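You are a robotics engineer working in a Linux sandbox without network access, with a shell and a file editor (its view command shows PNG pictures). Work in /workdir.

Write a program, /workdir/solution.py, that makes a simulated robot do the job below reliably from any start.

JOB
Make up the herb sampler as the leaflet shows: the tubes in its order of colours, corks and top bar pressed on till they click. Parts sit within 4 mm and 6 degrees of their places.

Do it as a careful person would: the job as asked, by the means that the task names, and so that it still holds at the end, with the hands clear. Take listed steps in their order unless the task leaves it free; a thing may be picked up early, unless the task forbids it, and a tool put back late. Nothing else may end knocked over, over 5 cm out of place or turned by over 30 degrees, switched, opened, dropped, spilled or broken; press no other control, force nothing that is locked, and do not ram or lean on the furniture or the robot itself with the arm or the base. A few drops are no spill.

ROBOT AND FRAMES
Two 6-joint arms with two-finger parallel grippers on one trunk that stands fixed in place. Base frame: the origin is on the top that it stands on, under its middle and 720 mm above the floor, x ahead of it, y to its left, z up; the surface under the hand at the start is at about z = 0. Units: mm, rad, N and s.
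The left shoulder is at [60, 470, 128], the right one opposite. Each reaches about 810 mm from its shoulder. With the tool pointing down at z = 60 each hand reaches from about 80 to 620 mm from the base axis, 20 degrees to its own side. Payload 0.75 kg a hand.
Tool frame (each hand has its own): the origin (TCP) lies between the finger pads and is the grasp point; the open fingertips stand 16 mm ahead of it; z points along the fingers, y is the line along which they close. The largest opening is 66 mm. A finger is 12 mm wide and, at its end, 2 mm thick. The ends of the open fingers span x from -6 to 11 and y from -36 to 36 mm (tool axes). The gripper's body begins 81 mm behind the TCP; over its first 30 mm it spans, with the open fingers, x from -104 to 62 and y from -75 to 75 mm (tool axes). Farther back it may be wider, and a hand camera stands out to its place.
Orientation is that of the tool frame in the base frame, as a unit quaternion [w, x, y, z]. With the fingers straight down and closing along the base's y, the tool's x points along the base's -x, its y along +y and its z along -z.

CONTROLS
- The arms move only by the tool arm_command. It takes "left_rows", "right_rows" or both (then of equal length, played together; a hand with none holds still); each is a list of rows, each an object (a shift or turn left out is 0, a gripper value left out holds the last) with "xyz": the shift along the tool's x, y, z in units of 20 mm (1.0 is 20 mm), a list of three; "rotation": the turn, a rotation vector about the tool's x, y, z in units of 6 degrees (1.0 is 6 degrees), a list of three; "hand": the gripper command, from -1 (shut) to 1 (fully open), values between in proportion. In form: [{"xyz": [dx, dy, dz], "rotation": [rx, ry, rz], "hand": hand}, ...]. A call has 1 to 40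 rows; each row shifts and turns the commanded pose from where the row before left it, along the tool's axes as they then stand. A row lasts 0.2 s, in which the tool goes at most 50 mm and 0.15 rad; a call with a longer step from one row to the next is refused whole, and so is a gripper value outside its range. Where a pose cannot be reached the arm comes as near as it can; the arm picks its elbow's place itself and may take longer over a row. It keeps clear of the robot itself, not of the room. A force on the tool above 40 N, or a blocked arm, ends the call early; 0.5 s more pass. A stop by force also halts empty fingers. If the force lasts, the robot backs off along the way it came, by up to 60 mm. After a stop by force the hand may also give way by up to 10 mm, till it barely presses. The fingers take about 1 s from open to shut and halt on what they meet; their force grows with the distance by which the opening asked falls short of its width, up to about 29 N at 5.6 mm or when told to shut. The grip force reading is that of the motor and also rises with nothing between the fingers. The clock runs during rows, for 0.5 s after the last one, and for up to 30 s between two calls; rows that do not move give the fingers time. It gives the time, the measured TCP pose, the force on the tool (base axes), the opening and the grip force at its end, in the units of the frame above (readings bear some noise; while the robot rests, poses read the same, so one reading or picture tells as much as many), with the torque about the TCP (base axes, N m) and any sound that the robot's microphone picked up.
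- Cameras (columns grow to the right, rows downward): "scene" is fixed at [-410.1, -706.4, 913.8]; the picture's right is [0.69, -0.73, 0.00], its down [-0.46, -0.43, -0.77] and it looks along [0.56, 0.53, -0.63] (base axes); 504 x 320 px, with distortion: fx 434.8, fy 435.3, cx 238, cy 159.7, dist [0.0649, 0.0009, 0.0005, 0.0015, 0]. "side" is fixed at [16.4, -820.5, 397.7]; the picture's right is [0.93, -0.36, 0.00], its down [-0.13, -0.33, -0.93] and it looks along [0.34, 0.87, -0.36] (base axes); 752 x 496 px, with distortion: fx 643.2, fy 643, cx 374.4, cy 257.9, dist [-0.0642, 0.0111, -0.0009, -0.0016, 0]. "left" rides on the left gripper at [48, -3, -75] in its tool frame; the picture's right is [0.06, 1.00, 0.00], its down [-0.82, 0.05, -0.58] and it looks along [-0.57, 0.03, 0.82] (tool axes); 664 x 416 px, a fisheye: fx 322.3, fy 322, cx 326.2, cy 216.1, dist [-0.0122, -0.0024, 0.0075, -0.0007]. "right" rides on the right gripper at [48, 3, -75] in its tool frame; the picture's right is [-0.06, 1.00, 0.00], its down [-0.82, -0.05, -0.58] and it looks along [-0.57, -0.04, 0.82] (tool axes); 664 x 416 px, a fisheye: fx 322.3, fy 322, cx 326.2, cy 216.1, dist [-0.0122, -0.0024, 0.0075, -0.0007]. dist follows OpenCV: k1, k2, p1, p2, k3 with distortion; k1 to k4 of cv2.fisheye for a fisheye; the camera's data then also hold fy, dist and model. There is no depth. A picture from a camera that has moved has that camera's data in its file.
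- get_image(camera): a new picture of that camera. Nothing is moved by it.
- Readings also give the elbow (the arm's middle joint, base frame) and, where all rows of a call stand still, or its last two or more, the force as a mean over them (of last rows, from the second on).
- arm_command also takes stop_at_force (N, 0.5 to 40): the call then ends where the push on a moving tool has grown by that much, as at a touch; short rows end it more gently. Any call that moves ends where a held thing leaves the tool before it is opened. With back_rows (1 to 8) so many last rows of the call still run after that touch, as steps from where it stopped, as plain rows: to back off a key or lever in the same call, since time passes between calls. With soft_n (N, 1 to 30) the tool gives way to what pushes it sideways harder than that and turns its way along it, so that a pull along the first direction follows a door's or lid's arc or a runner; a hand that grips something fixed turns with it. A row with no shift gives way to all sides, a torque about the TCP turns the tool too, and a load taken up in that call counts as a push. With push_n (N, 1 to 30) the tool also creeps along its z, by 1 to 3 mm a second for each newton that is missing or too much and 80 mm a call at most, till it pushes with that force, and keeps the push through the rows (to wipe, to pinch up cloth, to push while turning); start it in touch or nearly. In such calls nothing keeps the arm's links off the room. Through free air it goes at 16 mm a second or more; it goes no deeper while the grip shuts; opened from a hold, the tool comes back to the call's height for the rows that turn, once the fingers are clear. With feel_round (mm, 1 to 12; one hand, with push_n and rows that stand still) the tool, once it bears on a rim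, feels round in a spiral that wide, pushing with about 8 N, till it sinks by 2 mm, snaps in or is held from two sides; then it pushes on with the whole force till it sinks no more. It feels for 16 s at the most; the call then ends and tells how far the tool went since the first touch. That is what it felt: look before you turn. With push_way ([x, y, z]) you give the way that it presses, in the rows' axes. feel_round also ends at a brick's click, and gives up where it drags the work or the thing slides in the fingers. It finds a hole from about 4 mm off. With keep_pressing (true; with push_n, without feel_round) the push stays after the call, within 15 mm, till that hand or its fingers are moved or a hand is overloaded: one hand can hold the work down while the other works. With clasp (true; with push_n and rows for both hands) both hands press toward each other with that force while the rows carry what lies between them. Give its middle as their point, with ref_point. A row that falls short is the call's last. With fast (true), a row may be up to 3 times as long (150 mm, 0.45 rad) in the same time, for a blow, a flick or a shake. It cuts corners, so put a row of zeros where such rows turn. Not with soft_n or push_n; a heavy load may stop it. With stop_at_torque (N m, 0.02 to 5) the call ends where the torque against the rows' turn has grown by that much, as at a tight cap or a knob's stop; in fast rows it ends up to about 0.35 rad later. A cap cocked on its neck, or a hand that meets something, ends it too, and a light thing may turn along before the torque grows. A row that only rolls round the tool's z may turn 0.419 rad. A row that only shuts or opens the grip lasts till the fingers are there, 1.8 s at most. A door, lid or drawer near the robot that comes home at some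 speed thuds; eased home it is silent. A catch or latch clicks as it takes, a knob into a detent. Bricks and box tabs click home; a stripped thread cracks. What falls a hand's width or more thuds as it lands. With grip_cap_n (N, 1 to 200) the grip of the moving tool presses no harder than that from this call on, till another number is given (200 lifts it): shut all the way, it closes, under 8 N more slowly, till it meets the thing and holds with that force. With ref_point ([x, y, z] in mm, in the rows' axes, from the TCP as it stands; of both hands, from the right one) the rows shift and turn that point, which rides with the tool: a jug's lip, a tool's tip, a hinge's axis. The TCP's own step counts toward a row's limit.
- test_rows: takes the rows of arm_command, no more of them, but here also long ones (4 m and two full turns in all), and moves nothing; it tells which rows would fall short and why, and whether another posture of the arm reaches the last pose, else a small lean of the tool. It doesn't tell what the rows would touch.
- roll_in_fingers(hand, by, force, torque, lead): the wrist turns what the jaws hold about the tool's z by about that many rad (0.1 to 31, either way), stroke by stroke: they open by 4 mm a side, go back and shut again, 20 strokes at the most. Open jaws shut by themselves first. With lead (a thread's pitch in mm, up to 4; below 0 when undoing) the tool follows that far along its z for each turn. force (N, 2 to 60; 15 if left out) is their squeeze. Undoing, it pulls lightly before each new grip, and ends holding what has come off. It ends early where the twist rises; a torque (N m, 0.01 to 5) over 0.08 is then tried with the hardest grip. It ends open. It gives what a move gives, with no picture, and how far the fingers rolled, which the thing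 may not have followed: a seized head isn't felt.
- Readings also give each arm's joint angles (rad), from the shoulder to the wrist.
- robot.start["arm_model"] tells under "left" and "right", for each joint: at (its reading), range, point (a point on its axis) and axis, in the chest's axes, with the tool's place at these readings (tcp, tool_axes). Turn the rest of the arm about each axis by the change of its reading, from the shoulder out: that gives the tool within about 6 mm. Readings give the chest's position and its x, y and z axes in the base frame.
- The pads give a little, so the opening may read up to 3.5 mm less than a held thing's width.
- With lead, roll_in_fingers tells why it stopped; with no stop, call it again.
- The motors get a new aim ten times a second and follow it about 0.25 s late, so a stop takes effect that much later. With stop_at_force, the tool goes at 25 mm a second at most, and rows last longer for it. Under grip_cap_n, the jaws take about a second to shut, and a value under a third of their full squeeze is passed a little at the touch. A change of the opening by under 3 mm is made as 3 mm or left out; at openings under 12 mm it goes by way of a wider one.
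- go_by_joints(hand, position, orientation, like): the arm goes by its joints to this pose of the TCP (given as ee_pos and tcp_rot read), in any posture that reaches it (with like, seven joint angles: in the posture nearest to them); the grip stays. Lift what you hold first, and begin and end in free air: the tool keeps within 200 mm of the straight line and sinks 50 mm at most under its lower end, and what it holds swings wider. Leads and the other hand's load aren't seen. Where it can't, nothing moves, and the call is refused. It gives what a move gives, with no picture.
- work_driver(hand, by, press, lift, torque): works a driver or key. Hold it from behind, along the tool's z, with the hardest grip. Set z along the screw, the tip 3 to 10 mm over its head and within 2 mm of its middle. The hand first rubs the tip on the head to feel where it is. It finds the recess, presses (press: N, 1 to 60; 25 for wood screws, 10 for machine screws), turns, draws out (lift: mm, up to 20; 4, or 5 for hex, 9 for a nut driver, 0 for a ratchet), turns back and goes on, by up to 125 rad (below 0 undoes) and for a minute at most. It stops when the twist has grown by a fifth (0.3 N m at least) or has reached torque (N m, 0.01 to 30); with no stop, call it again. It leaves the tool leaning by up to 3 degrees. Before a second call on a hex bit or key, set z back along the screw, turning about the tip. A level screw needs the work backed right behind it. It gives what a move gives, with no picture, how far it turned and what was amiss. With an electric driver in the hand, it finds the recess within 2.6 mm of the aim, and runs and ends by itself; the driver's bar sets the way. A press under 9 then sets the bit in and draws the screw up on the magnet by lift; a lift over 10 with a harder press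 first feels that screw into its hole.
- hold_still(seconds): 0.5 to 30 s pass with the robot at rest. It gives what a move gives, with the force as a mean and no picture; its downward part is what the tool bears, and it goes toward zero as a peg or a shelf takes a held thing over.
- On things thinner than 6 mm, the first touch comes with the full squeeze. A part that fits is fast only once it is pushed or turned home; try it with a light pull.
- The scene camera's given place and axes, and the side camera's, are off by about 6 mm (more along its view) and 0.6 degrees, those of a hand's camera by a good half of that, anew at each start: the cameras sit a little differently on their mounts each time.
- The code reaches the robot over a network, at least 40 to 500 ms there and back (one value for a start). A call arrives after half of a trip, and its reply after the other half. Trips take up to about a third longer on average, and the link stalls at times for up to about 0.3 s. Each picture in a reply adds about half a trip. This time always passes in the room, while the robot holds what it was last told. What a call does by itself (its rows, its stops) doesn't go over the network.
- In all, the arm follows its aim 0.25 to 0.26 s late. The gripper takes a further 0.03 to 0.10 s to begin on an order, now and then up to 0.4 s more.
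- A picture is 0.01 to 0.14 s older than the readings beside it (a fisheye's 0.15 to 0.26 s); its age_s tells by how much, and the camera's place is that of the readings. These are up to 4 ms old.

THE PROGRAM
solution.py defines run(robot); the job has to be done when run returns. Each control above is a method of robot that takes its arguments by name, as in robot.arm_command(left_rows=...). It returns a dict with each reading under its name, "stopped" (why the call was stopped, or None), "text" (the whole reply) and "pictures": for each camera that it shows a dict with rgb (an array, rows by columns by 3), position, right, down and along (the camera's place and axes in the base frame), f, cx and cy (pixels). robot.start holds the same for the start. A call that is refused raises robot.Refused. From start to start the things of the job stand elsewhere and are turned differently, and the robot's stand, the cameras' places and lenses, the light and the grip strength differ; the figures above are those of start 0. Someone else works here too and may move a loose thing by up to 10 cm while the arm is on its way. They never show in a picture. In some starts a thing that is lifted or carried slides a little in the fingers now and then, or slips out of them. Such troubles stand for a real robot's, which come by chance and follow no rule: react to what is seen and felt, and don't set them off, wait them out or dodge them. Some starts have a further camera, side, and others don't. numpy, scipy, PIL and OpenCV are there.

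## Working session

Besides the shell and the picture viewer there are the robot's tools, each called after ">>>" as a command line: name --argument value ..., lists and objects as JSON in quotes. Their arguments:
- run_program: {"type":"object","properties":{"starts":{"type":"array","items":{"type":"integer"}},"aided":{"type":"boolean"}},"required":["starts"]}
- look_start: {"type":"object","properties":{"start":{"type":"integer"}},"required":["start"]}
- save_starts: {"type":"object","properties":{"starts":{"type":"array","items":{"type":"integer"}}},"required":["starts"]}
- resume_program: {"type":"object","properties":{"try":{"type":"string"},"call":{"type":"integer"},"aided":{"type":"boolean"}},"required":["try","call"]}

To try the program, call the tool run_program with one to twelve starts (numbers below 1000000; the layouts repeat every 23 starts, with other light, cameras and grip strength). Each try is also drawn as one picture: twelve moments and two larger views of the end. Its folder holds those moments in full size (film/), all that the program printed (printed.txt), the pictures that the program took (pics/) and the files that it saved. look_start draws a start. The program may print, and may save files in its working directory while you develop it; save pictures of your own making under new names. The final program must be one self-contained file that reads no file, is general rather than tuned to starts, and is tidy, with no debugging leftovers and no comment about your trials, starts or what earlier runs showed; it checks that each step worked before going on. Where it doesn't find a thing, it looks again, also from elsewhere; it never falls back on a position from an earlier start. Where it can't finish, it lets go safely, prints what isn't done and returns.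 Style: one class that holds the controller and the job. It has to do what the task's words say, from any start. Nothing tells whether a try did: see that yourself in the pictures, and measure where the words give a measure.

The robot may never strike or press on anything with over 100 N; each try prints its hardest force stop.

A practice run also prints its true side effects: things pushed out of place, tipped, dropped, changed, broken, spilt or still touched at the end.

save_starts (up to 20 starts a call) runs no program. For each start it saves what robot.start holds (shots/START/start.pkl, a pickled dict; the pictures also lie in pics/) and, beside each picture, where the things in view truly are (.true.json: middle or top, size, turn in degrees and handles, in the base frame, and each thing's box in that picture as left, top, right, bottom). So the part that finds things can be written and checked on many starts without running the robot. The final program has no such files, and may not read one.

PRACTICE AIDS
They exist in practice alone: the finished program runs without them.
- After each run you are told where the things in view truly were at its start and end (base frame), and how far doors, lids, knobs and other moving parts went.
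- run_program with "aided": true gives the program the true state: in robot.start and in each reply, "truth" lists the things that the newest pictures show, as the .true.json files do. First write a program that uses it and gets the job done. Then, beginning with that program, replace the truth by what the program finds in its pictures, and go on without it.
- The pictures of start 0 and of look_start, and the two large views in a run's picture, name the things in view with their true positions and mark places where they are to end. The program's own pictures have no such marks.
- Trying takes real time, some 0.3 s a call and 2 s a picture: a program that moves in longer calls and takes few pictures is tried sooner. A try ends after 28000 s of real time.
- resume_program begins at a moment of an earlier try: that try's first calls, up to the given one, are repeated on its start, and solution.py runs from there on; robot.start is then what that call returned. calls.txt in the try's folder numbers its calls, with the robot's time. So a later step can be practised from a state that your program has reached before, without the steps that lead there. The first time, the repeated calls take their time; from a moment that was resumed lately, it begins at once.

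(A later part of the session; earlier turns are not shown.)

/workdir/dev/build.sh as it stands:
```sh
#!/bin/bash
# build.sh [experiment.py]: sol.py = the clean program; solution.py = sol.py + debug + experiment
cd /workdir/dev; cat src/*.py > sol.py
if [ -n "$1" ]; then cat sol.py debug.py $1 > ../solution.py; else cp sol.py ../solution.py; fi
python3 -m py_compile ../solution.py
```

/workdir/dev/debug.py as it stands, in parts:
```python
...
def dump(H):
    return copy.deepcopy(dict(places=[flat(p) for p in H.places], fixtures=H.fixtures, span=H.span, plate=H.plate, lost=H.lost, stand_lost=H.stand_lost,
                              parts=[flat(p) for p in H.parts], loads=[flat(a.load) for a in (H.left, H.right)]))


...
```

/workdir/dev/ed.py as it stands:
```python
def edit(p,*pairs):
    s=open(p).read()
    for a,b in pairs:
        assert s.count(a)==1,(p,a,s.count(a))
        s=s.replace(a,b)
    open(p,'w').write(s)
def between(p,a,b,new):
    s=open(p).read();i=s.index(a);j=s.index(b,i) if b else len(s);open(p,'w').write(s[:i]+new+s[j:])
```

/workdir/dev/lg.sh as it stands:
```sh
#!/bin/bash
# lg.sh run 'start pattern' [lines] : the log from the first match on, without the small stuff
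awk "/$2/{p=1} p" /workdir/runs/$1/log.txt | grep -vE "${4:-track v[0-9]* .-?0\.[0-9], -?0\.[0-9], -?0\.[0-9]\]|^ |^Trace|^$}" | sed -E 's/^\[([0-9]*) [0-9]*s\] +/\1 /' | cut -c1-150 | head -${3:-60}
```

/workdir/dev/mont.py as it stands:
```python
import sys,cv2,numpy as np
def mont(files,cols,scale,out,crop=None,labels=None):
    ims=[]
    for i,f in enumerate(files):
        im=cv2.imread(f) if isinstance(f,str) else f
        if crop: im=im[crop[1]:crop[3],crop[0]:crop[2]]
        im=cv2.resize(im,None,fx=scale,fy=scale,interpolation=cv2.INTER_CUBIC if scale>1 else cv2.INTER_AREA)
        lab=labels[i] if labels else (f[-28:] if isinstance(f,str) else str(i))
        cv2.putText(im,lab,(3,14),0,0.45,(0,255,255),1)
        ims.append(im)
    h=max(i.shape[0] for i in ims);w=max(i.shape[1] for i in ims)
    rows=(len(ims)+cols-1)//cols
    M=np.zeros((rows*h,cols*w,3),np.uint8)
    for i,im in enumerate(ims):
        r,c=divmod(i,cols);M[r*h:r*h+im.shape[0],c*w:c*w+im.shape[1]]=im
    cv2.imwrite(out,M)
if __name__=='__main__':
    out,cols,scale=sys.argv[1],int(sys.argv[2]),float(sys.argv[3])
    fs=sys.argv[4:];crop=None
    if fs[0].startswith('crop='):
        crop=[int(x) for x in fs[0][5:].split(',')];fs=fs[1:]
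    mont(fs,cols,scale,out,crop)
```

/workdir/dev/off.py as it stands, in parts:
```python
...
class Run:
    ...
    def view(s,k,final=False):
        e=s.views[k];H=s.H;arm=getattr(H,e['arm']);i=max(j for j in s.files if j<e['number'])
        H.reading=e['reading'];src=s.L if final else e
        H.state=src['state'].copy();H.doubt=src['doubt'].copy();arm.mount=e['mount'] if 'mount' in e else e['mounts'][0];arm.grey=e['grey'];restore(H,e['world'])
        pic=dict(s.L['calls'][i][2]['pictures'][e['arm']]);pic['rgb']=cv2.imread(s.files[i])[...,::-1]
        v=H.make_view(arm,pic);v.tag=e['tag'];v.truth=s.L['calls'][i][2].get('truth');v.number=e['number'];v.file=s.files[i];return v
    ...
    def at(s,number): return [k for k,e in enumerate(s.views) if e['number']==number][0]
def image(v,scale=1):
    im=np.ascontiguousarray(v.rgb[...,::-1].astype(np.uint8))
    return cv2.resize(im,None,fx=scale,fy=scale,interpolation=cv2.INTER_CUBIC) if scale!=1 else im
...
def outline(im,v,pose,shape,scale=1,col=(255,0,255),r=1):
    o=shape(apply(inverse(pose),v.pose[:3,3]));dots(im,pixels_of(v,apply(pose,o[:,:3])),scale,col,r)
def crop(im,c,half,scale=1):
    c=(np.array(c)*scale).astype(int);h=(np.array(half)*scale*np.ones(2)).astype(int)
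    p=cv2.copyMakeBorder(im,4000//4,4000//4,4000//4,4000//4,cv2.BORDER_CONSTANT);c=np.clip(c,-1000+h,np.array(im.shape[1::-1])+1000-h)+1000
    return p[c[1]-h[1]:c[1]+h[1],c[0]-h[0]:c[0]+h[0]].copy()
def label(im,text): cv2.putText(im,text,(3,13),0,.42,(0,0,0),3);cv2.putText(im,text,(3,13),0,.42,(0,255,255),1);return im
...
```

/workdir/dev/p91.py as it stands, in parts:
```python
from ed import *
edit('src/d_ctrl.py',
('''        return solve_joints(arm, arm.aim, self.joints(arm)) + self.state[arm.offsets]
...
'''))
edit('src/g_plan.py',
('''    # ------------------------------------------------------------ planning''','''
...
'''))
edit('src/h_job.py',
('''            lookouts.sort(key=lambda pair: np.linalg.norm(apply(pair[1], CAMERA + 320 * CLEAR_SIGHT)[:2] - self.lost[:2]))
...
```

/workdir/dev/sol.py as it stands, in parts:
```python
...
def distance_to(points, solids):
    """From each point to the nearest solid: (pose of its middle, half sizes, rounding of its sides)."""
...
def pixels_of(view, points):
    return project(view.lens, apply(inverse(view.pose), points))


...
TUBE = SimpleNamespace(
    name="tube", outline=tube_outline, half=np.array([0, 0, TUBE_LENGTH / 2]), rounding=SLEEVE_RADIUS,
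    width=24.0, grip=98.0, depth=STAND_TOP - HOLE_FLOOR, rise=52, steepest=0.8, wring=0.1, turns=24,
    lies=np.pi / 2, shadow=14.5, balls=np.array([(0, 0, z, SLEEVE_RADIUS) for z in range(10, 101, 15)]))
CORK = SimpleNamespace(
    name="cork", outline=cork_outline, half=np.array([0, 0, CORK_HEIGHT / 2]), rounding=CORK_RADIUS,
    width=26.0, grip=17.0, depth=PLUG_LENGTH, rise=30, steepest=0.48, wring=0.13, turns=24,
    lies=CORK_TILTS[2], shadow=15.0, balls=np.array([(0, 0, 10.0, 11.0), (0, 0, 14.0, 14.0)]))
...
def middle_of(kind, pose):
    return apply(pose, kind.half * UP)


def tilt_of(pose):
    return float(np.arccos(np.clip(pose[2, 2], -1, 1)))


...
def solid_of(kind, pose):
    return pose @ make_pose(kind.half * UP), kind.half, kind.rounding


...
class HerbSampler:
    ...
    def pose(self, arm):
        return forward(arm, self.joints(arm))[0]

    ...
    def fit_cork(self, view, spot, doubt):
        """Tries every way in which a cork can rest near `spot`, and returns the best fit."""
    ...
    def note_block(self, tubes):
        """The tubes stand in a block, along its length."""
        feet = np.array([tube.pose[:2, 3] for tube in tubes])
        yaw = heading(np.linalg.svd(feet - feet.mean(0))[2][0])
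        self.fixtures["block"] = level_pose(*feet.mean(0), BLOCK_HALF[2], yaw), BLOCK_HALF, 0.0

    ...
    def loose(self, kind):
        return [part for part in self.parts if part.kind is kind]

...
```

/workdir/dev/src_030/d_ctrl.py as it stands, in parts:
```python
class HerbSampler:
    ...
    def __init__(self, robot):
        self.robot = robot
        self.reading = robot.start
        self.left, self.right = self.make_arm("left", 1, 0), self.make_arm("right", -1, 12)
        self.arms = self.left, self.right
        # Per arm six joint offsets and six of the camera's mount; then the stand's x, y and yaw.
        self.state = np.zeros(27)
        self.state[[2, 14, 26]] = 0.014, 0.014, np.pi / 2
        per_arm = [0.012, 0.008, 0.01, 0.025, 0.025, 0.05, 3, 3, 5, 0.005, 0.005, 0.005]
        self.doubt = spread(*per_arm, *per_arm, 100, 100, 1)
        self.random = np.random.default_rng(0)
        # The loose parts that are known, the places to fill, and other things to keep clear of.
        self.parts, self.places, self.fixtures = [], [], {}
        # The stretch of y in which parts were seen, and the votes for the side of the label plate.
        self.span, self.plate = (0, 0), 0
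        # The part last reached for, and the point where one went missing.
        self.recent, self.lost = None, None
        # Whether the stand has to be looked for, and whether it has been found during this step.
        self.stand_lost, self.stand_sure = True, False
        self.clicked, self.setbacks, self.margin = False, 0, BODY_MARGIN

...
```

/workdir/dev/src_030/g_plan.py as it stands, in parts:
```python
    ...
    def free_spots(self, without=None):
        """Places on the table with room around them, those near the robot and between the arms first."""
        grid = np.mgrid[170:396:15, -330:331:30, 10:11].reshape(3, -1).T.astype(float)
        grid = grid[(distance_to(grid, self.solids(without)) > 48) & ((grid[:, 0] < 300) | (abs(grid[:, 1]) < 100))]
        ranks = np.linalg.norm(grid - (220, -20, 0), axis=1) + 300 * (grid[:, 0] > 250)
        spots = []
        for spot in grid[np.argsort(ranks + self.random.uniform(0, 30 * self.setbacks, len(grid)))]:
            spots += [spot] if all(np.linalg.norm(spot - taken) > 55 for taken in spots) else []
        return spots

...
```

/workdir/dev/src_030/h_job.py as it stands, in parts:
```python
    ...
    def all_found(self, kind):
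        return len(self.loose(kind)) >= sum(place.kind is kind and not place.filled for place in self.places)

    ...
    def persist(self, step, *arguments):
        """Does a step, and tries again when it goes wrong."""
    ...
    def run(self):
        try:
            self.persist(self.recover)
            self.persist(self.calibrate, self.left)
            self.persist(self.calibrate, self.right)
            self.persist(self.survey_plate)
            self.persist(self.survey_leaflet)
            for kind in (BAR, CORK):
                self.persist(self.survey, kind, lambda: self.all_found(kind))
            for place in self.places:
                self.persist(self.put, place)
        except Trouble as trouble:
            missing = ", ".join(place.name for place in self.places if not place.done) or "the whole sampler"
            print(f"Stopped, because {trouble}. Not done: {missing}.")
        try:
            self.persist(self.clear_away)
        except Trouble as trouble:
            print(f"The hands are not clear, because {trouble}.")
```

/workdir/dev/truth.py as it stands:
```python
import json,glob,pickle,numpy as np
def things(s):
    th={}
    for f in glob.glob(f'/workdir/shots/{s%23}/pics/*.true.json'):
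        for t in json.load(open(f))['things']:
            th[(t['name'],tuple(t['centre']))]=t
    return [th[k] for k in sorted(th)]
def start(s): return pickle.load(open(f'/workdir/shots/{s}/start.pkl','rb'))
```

```bash
cd /workdir/dev; cat > t85.py <<'EOF'
from off import *
ims=[]
for name,n,c in (('030_start104',362,None),('030_start104',371,(274,-299,13)),('030_start104',376,(274,-299,13)),('030_start104',381,(274,-299,13)),('030_start104',388,None),('030_start105',217,(364,-242,17)),('030_start110',351,(202,-116,13)),('030_start110',356,(202,-116,13))):
    R=Run(name);H=R.H;v=R.view(R.at(n));im=image(v,3)
    if c is None:
        p=H.pose(v.arm)@v.arm.load.held;c=middle_of(CORK,p);outline(im,v,p,cork_outline,3);t=''
    else:
        c=np.array(c,float);f=H.fit_cork(v,c,5);outline(im,v,f.pose,cork_outline,3);t='t%.0f %d %.2f'%(np.degrees(tilt_of(f.pose)),f.hits,f.share)
    ims.append(label(crop(im,pixels_of(v,c),55,3),'%s %d %s'%(name[-3:],n,t)))
cv2.imwrite('/tmp/a.png',np.vstack([np.hstack(ims[:4]),np.hstack(ims[4:])]))
EOF
rm -f /tmp/a.png; python3 t85.py;  ./lg.sh 030_start104 '^.34[0-9]' 10 'ease|pressed|track|wring'; ./lg.sh 030_start104 '^.40[0-9]' 50 'ease|pressed|track|wring' | cut -c1-110
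```

```text
343 touch [21.3, 0.0, 135.0] lean 17
347 SOUND heard: snap
349 CHECKPOINT 349 349
349 > put cork 5
349 > take cork([266.6, -178.3, 17.8] t92) plan(R [1, 50, 0] c23)
352 locate v352 cork([266.6, -173.8, 13.9] t94) -> True
355 locate v355 cork([267.2, -173.3, 12.8] t94) -> True
358 opening 0 25.3 32.8
359 > set_down R [24]
360 carry R [24] 36.00 0.95 -> 3
406 load v406 R False [0.0, 0.0, 0.0][0.0, 0.0, 0.0]
409 load v409 R True [-1.6, -1.9, 1.6][0.8, 0.9, -0.3]
426 load v426 R True [0.7, -0.1, -1.3][1.7, 5.6, -0.2]
429 load v429 R True [0.6, -0.1, -1.3][1.0, 1.9, -0.4]
447 load v447 R True [-0.0, -0.1, -0.7][0.2, -0.7, -0.2]
450 TROUBLE in insert R [63.0, 0.0, 109.0] : the stand is not where it was
450 > recover 
452 > survey_stand 
456 find_stand v456 -> fit(105 0.91)
456 > put cork 5
457 carry R [24] 30 0.48 -> None
457 > put_aside R
457 > set_down R [1296]
458 carry R [1296] 36.00 0.95 -> 653
460 load v460 R True [-0.1, -0.2, 0.8][0.3, 0.2, -0.2]
466 opening 41.20 39.4 0.1
467 > take cork([200.0, -180.0, 11.4] t0) plan(R [4, 26, 0] c17)
470 locate v470 cork([205.5, -173.5, 10.1] t1) -> True
472 opening 0 25.2 32.6
474 carry R [24] 30 0.48 -> 22
474 > insert R [63.0, 0.0, 109.0]
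476 load v476 R True [0.7, -0.2, -0.7][0.3, 1.6, -0.2]
479 load v479 R True [0.2, -0.0, -0.1][0.2, 0.2, -0.1]
489 opening 38.20 38.2 0.1
490 > inspect cork 5
492 measure v492 cork 5 [-0.3, -0.8, 2.1][0.4, 0.8, 0.0]
492 > thumb cork 5 1.12
497 touch [64.0, -0.9, 135.5] lean 25
501 SOUND heard: snap
503 CHECKPOINT 503 503
503 > put cork 6
503 > take cork([366.4, -350.2, 12.7] t91) plan(R [95, 10, 0] c3)
506 locate v506 cork([367.1, -347.7, 12.4] t94) -> True
508 opening 0 25.2 32.7
509 > set_down R [24]
510 carry R [24] 36.00 0.95 -> 12
512 load v512 R True [-1.0, -0.1, 1.1][0.0, 0.8, 0.3]
518 opening 38.20 38.2 0.1
519 > take cork([215.0, -90.0, 13.8] t92) plan(R [90, 50, 0] c22)
522 locate v522 cork([215.2, -89.9, 13.3] t94) -> True
525 locate v525 cork([214.8, -87.8, 12.5] t94) -> True
527 opening 0 25.2 32.4
528 > set_down R [24]
529 carry R [24] 36.00 0.95 -> 7
531 load v531 R True [0.2, -0.1, -1.6][0.1, 0.7, 0.1]
537 opening 38.20 38.2 0.0
538 > take cork([215.0, -150.0, 11.4] t0) plan(L [-76, 26, 0] c8)
542 locate v542 cork([214.2, -149.8, 10.0] t0) -> True
544 opening 0 25.2 32.6
546 carry L [24] 30 0.48 -> 13
```

View /tmp/a.png

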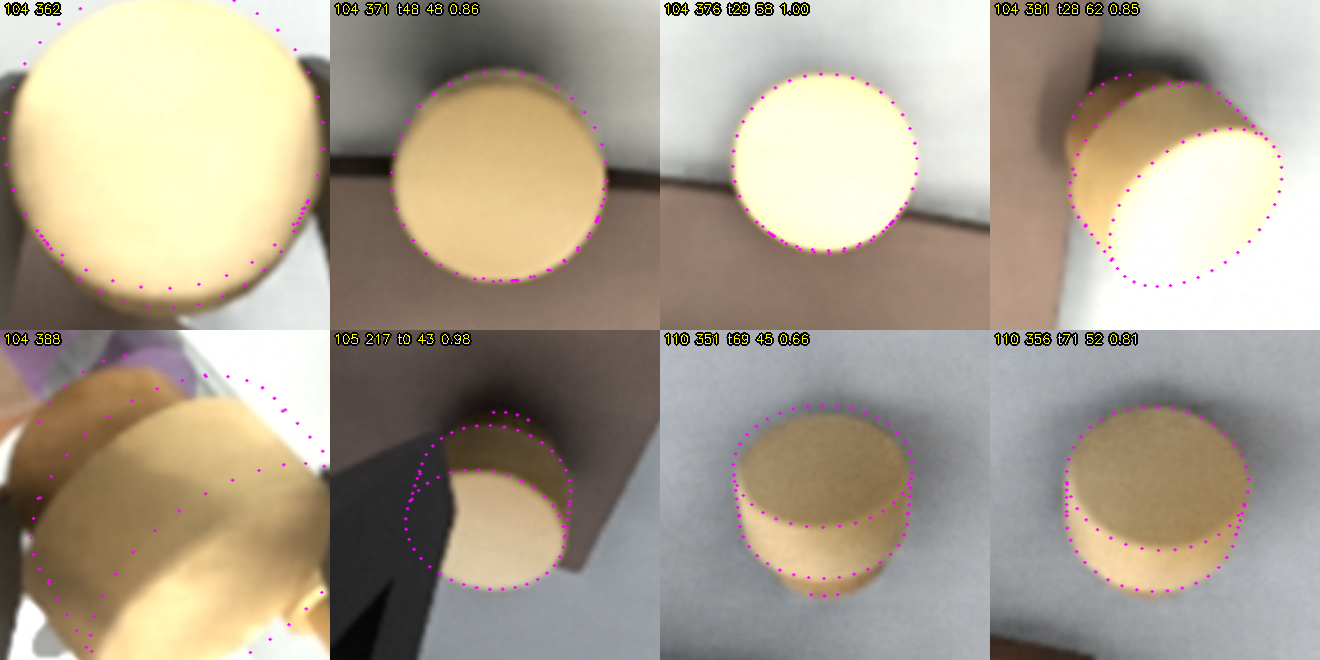

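```bash
cd /workdir/dev; cat > p93.py <<'EOF'
from ed import *
edit('src/d_ctrl.py',
('''        # The loose parts that are known, the places to fill, and other things to keep clear of.
        self.parts, self.places, self.fixtures = [], [], {}
''','''        # The loose parts that are known, the places to fill, other things to keep clear of,
        # and where the corks stood on their board.
        self.parts, self.places, self.fixtures, self.board = [], [], {}, []
'''))
edit('src/g_plan.py',
('''        """Places on the table with room around them, those near the robot and between the arms first."""
''','''        """Places on the table with room around them, those near the robot and between the arms first.

        The edge of the board would tip a part, so its surroundings are a last resort.
        """
'''),
('''        ranks = np.linalg.norm(grid - (220''','''        grid = grid[distance_to(grid, self.board if self.margin else []) > 32]
        ranks = np.linalg.norm(grid - (220'''))
edit('src/h_job.py',
('''                self.persist(self.survey, kind, lambda: self.all_found(kind))
''','''                self.persist(self.survey, kind, lambda: self.all_found(kind))
            self.board = [solid_of(CORK, cork.pose) for cork in self.loose(CORK) if tilt_of(cork.pose) < 0.5]
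'''))
EOF
python3 p93.py; ./build.sh none.py; cd ../runs; for d in 02[679]_* 030_*; do n=$(grep -cE "load v[0-9]+ . False" $d/log.txt); [ $n -gt 0 ] && echo $d $(grep -E "load v[0-9]+ . False" $d/log.txt | awk '{print $4$5}'); done; cd ../dev; cat t52.py
```

```text
026_start47 v503R
027_start56 v450R v453R v473R
029_start89 v739R
029_start93 v691R v694R v701R
030_start102 v426R v429R v432R
030_start104 v388R v391R v406R
030_start107 v1232R v1254R v1272R v1287R v1290R v1308R v1311R v1328R v1331R v1349R v1425R
"""the whole job without the robot, on true layouts with jitter"""
from sim import *
import time,sys
class Run2(Dry):
    out=None
    def look(s,arm): return SimpleNamespace(arm=arm)
    def track_stand(s,*a): return True
    def locate(s,v,p): return True
    def check_load(s,*a): return True
    def survey(s,*a): pass
    def settle(s,*a): pass
    def ease(s,arm,point,goal): s.move(arm,goal)
    def enter(s,arm,mouth): s.move(arm,s.over(arm,mouth,-9));return True
    def lower(s,arm,most): s.move(arm,shifted(s.pose(arm),-7*UP))
    def press(s,*a): s.clicked=True
    def anchor(s,a): s.out.append('ANCHOR')
    def measure(s,v,place): return s.stand()@place.seat
    def set_opening(s,arm,o): s.op[arm.name]=o or s.recent.kind.width
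    def belongs(s,c): return [p for p in s.places if p.colour==c][0]
    def take(s,part,plan):
        assert len(s.out)<40,s.out
        if plan.cost>25 or tilt_of(part.pose)>.5 or s.margin<8: s.out.append('%s%s%d!%d%s'%(part.kind.name[:2],plan.arm.name[0].upper(),round(np.degrees(plan.way[1])),plan.cost,'m%d'%s.margin*(s.margin<8)))
        return super().take(part,plan)
    def set_down(s,arm,poses): s.out.append('s' if tilt_of(poses[0])<.5 else 'y');super().set_down(arm,poses)
    def put_aside(s,arm): s.out.append('ASIDE');super().put_aside(arm)
    def put(s,place):
        try: super().put(place)
        except Trouble as t: s.out.append('<%s>'%t);raise
def one(seed):
    H=Run2(seed%23,seed);H.out=[];t0=time.time();H.stand_lost=False
    if seed>=100:
        rng=np.random.default_rng(seed);H.state[24:]+=rng.normal(size=3)*(8,8,.03)
    names=['moringa','roselle','lemongrass','blue','turmeric','basil'];holes=HOLES[::-1] if H.front else HOLES
    for p in H.loose(TUBE): p.colour=p.name
    H.note_block(H.loose(TUBE))
    row=[make_place(TUBE,'t',holes[k],HOLE_FLOOR,names[k]) for k in range(6)]
    H.places=[p for st in (row[:3],row[3:]) for p in sorted(st,key=lambda p:p.seat[0,3])]+[make_place(CORK,'c',x,CORK_SEAT) for x in HOLES[[2,1,0,3,4,5]]]+[make_place(BAR,'b',0,POST_TOP)]
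    try:
        for place in H.places:
            for k in range(2):
                try: H.clicked=False;H.put(place);break
                except Trouble:
                    if k: raise
        H.clear_away()
    except Trouble as e: H.out.append('FAILED')
    return '%d %.0fs '%(seed,time.time()-t0)+' '.join(H.out)[:260]
if __name__=='__main__': print('\n'.join(pmap(one,[int(a) for a in sys.argv[1:]] or range(23))))
```

```bash
cd /workdir/dev; python3 - <<'EOF'
from ed import *
edit('t52.py',("    H.note_block(H.loose(TUBE))\n","    H.note_block(H.loose(TUBE))\n    H.board=[solid_of(CORK,c.pose) for c in H.loose(CORK) if tilt_of(c.pose)<.5]\n"))
edit('debug.py',("fixtures=H.fixtures,","fixtures=H.fixtures, board=H.board,"))
EOF
./build.sh none.py; time timeout 575 python3 t52.py 1 2 6 8 10 12 13 15 16 17 18 19 20 22
```

```text
1 37s s s coR26!8 y coL50!29 s
2 38s s s coR26!8 y coL50!21 s
6 47s coR10!8 y coR50!21 s coR34!26 s coR-22!16 s
8 17s s coR50!14 s
10 36s coR26!1 y coL50!21 s
12 39s coR18!5 y coR50!21 s coR-42!28 s
13 34s coR34!8 y coL50!28 s
15 20s coR50!22 s coR-22!11 s
16 26s coR10!0 y coR50!21 s
17 62s coR-10!8 y coL50!21 s coR10!3 y coL50!21 s coR34!12 y coL50!21 s
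18 32s coR-42!27 s coR10!6 y coR50!21 s s
19 32s coR10!1 y coR50!22 s coR50!14 s
20 30s coR0!1 y coL50!21 s coR42!16 s toL18!24m4
22 19s coR-22!12 s coR-42!24 s
real	4m12.593s
user	7m46.031s
sys	0m0.761s
```

```bash
cd /workdir/dev; cp -r src src_031
```

```text
(no output)
```

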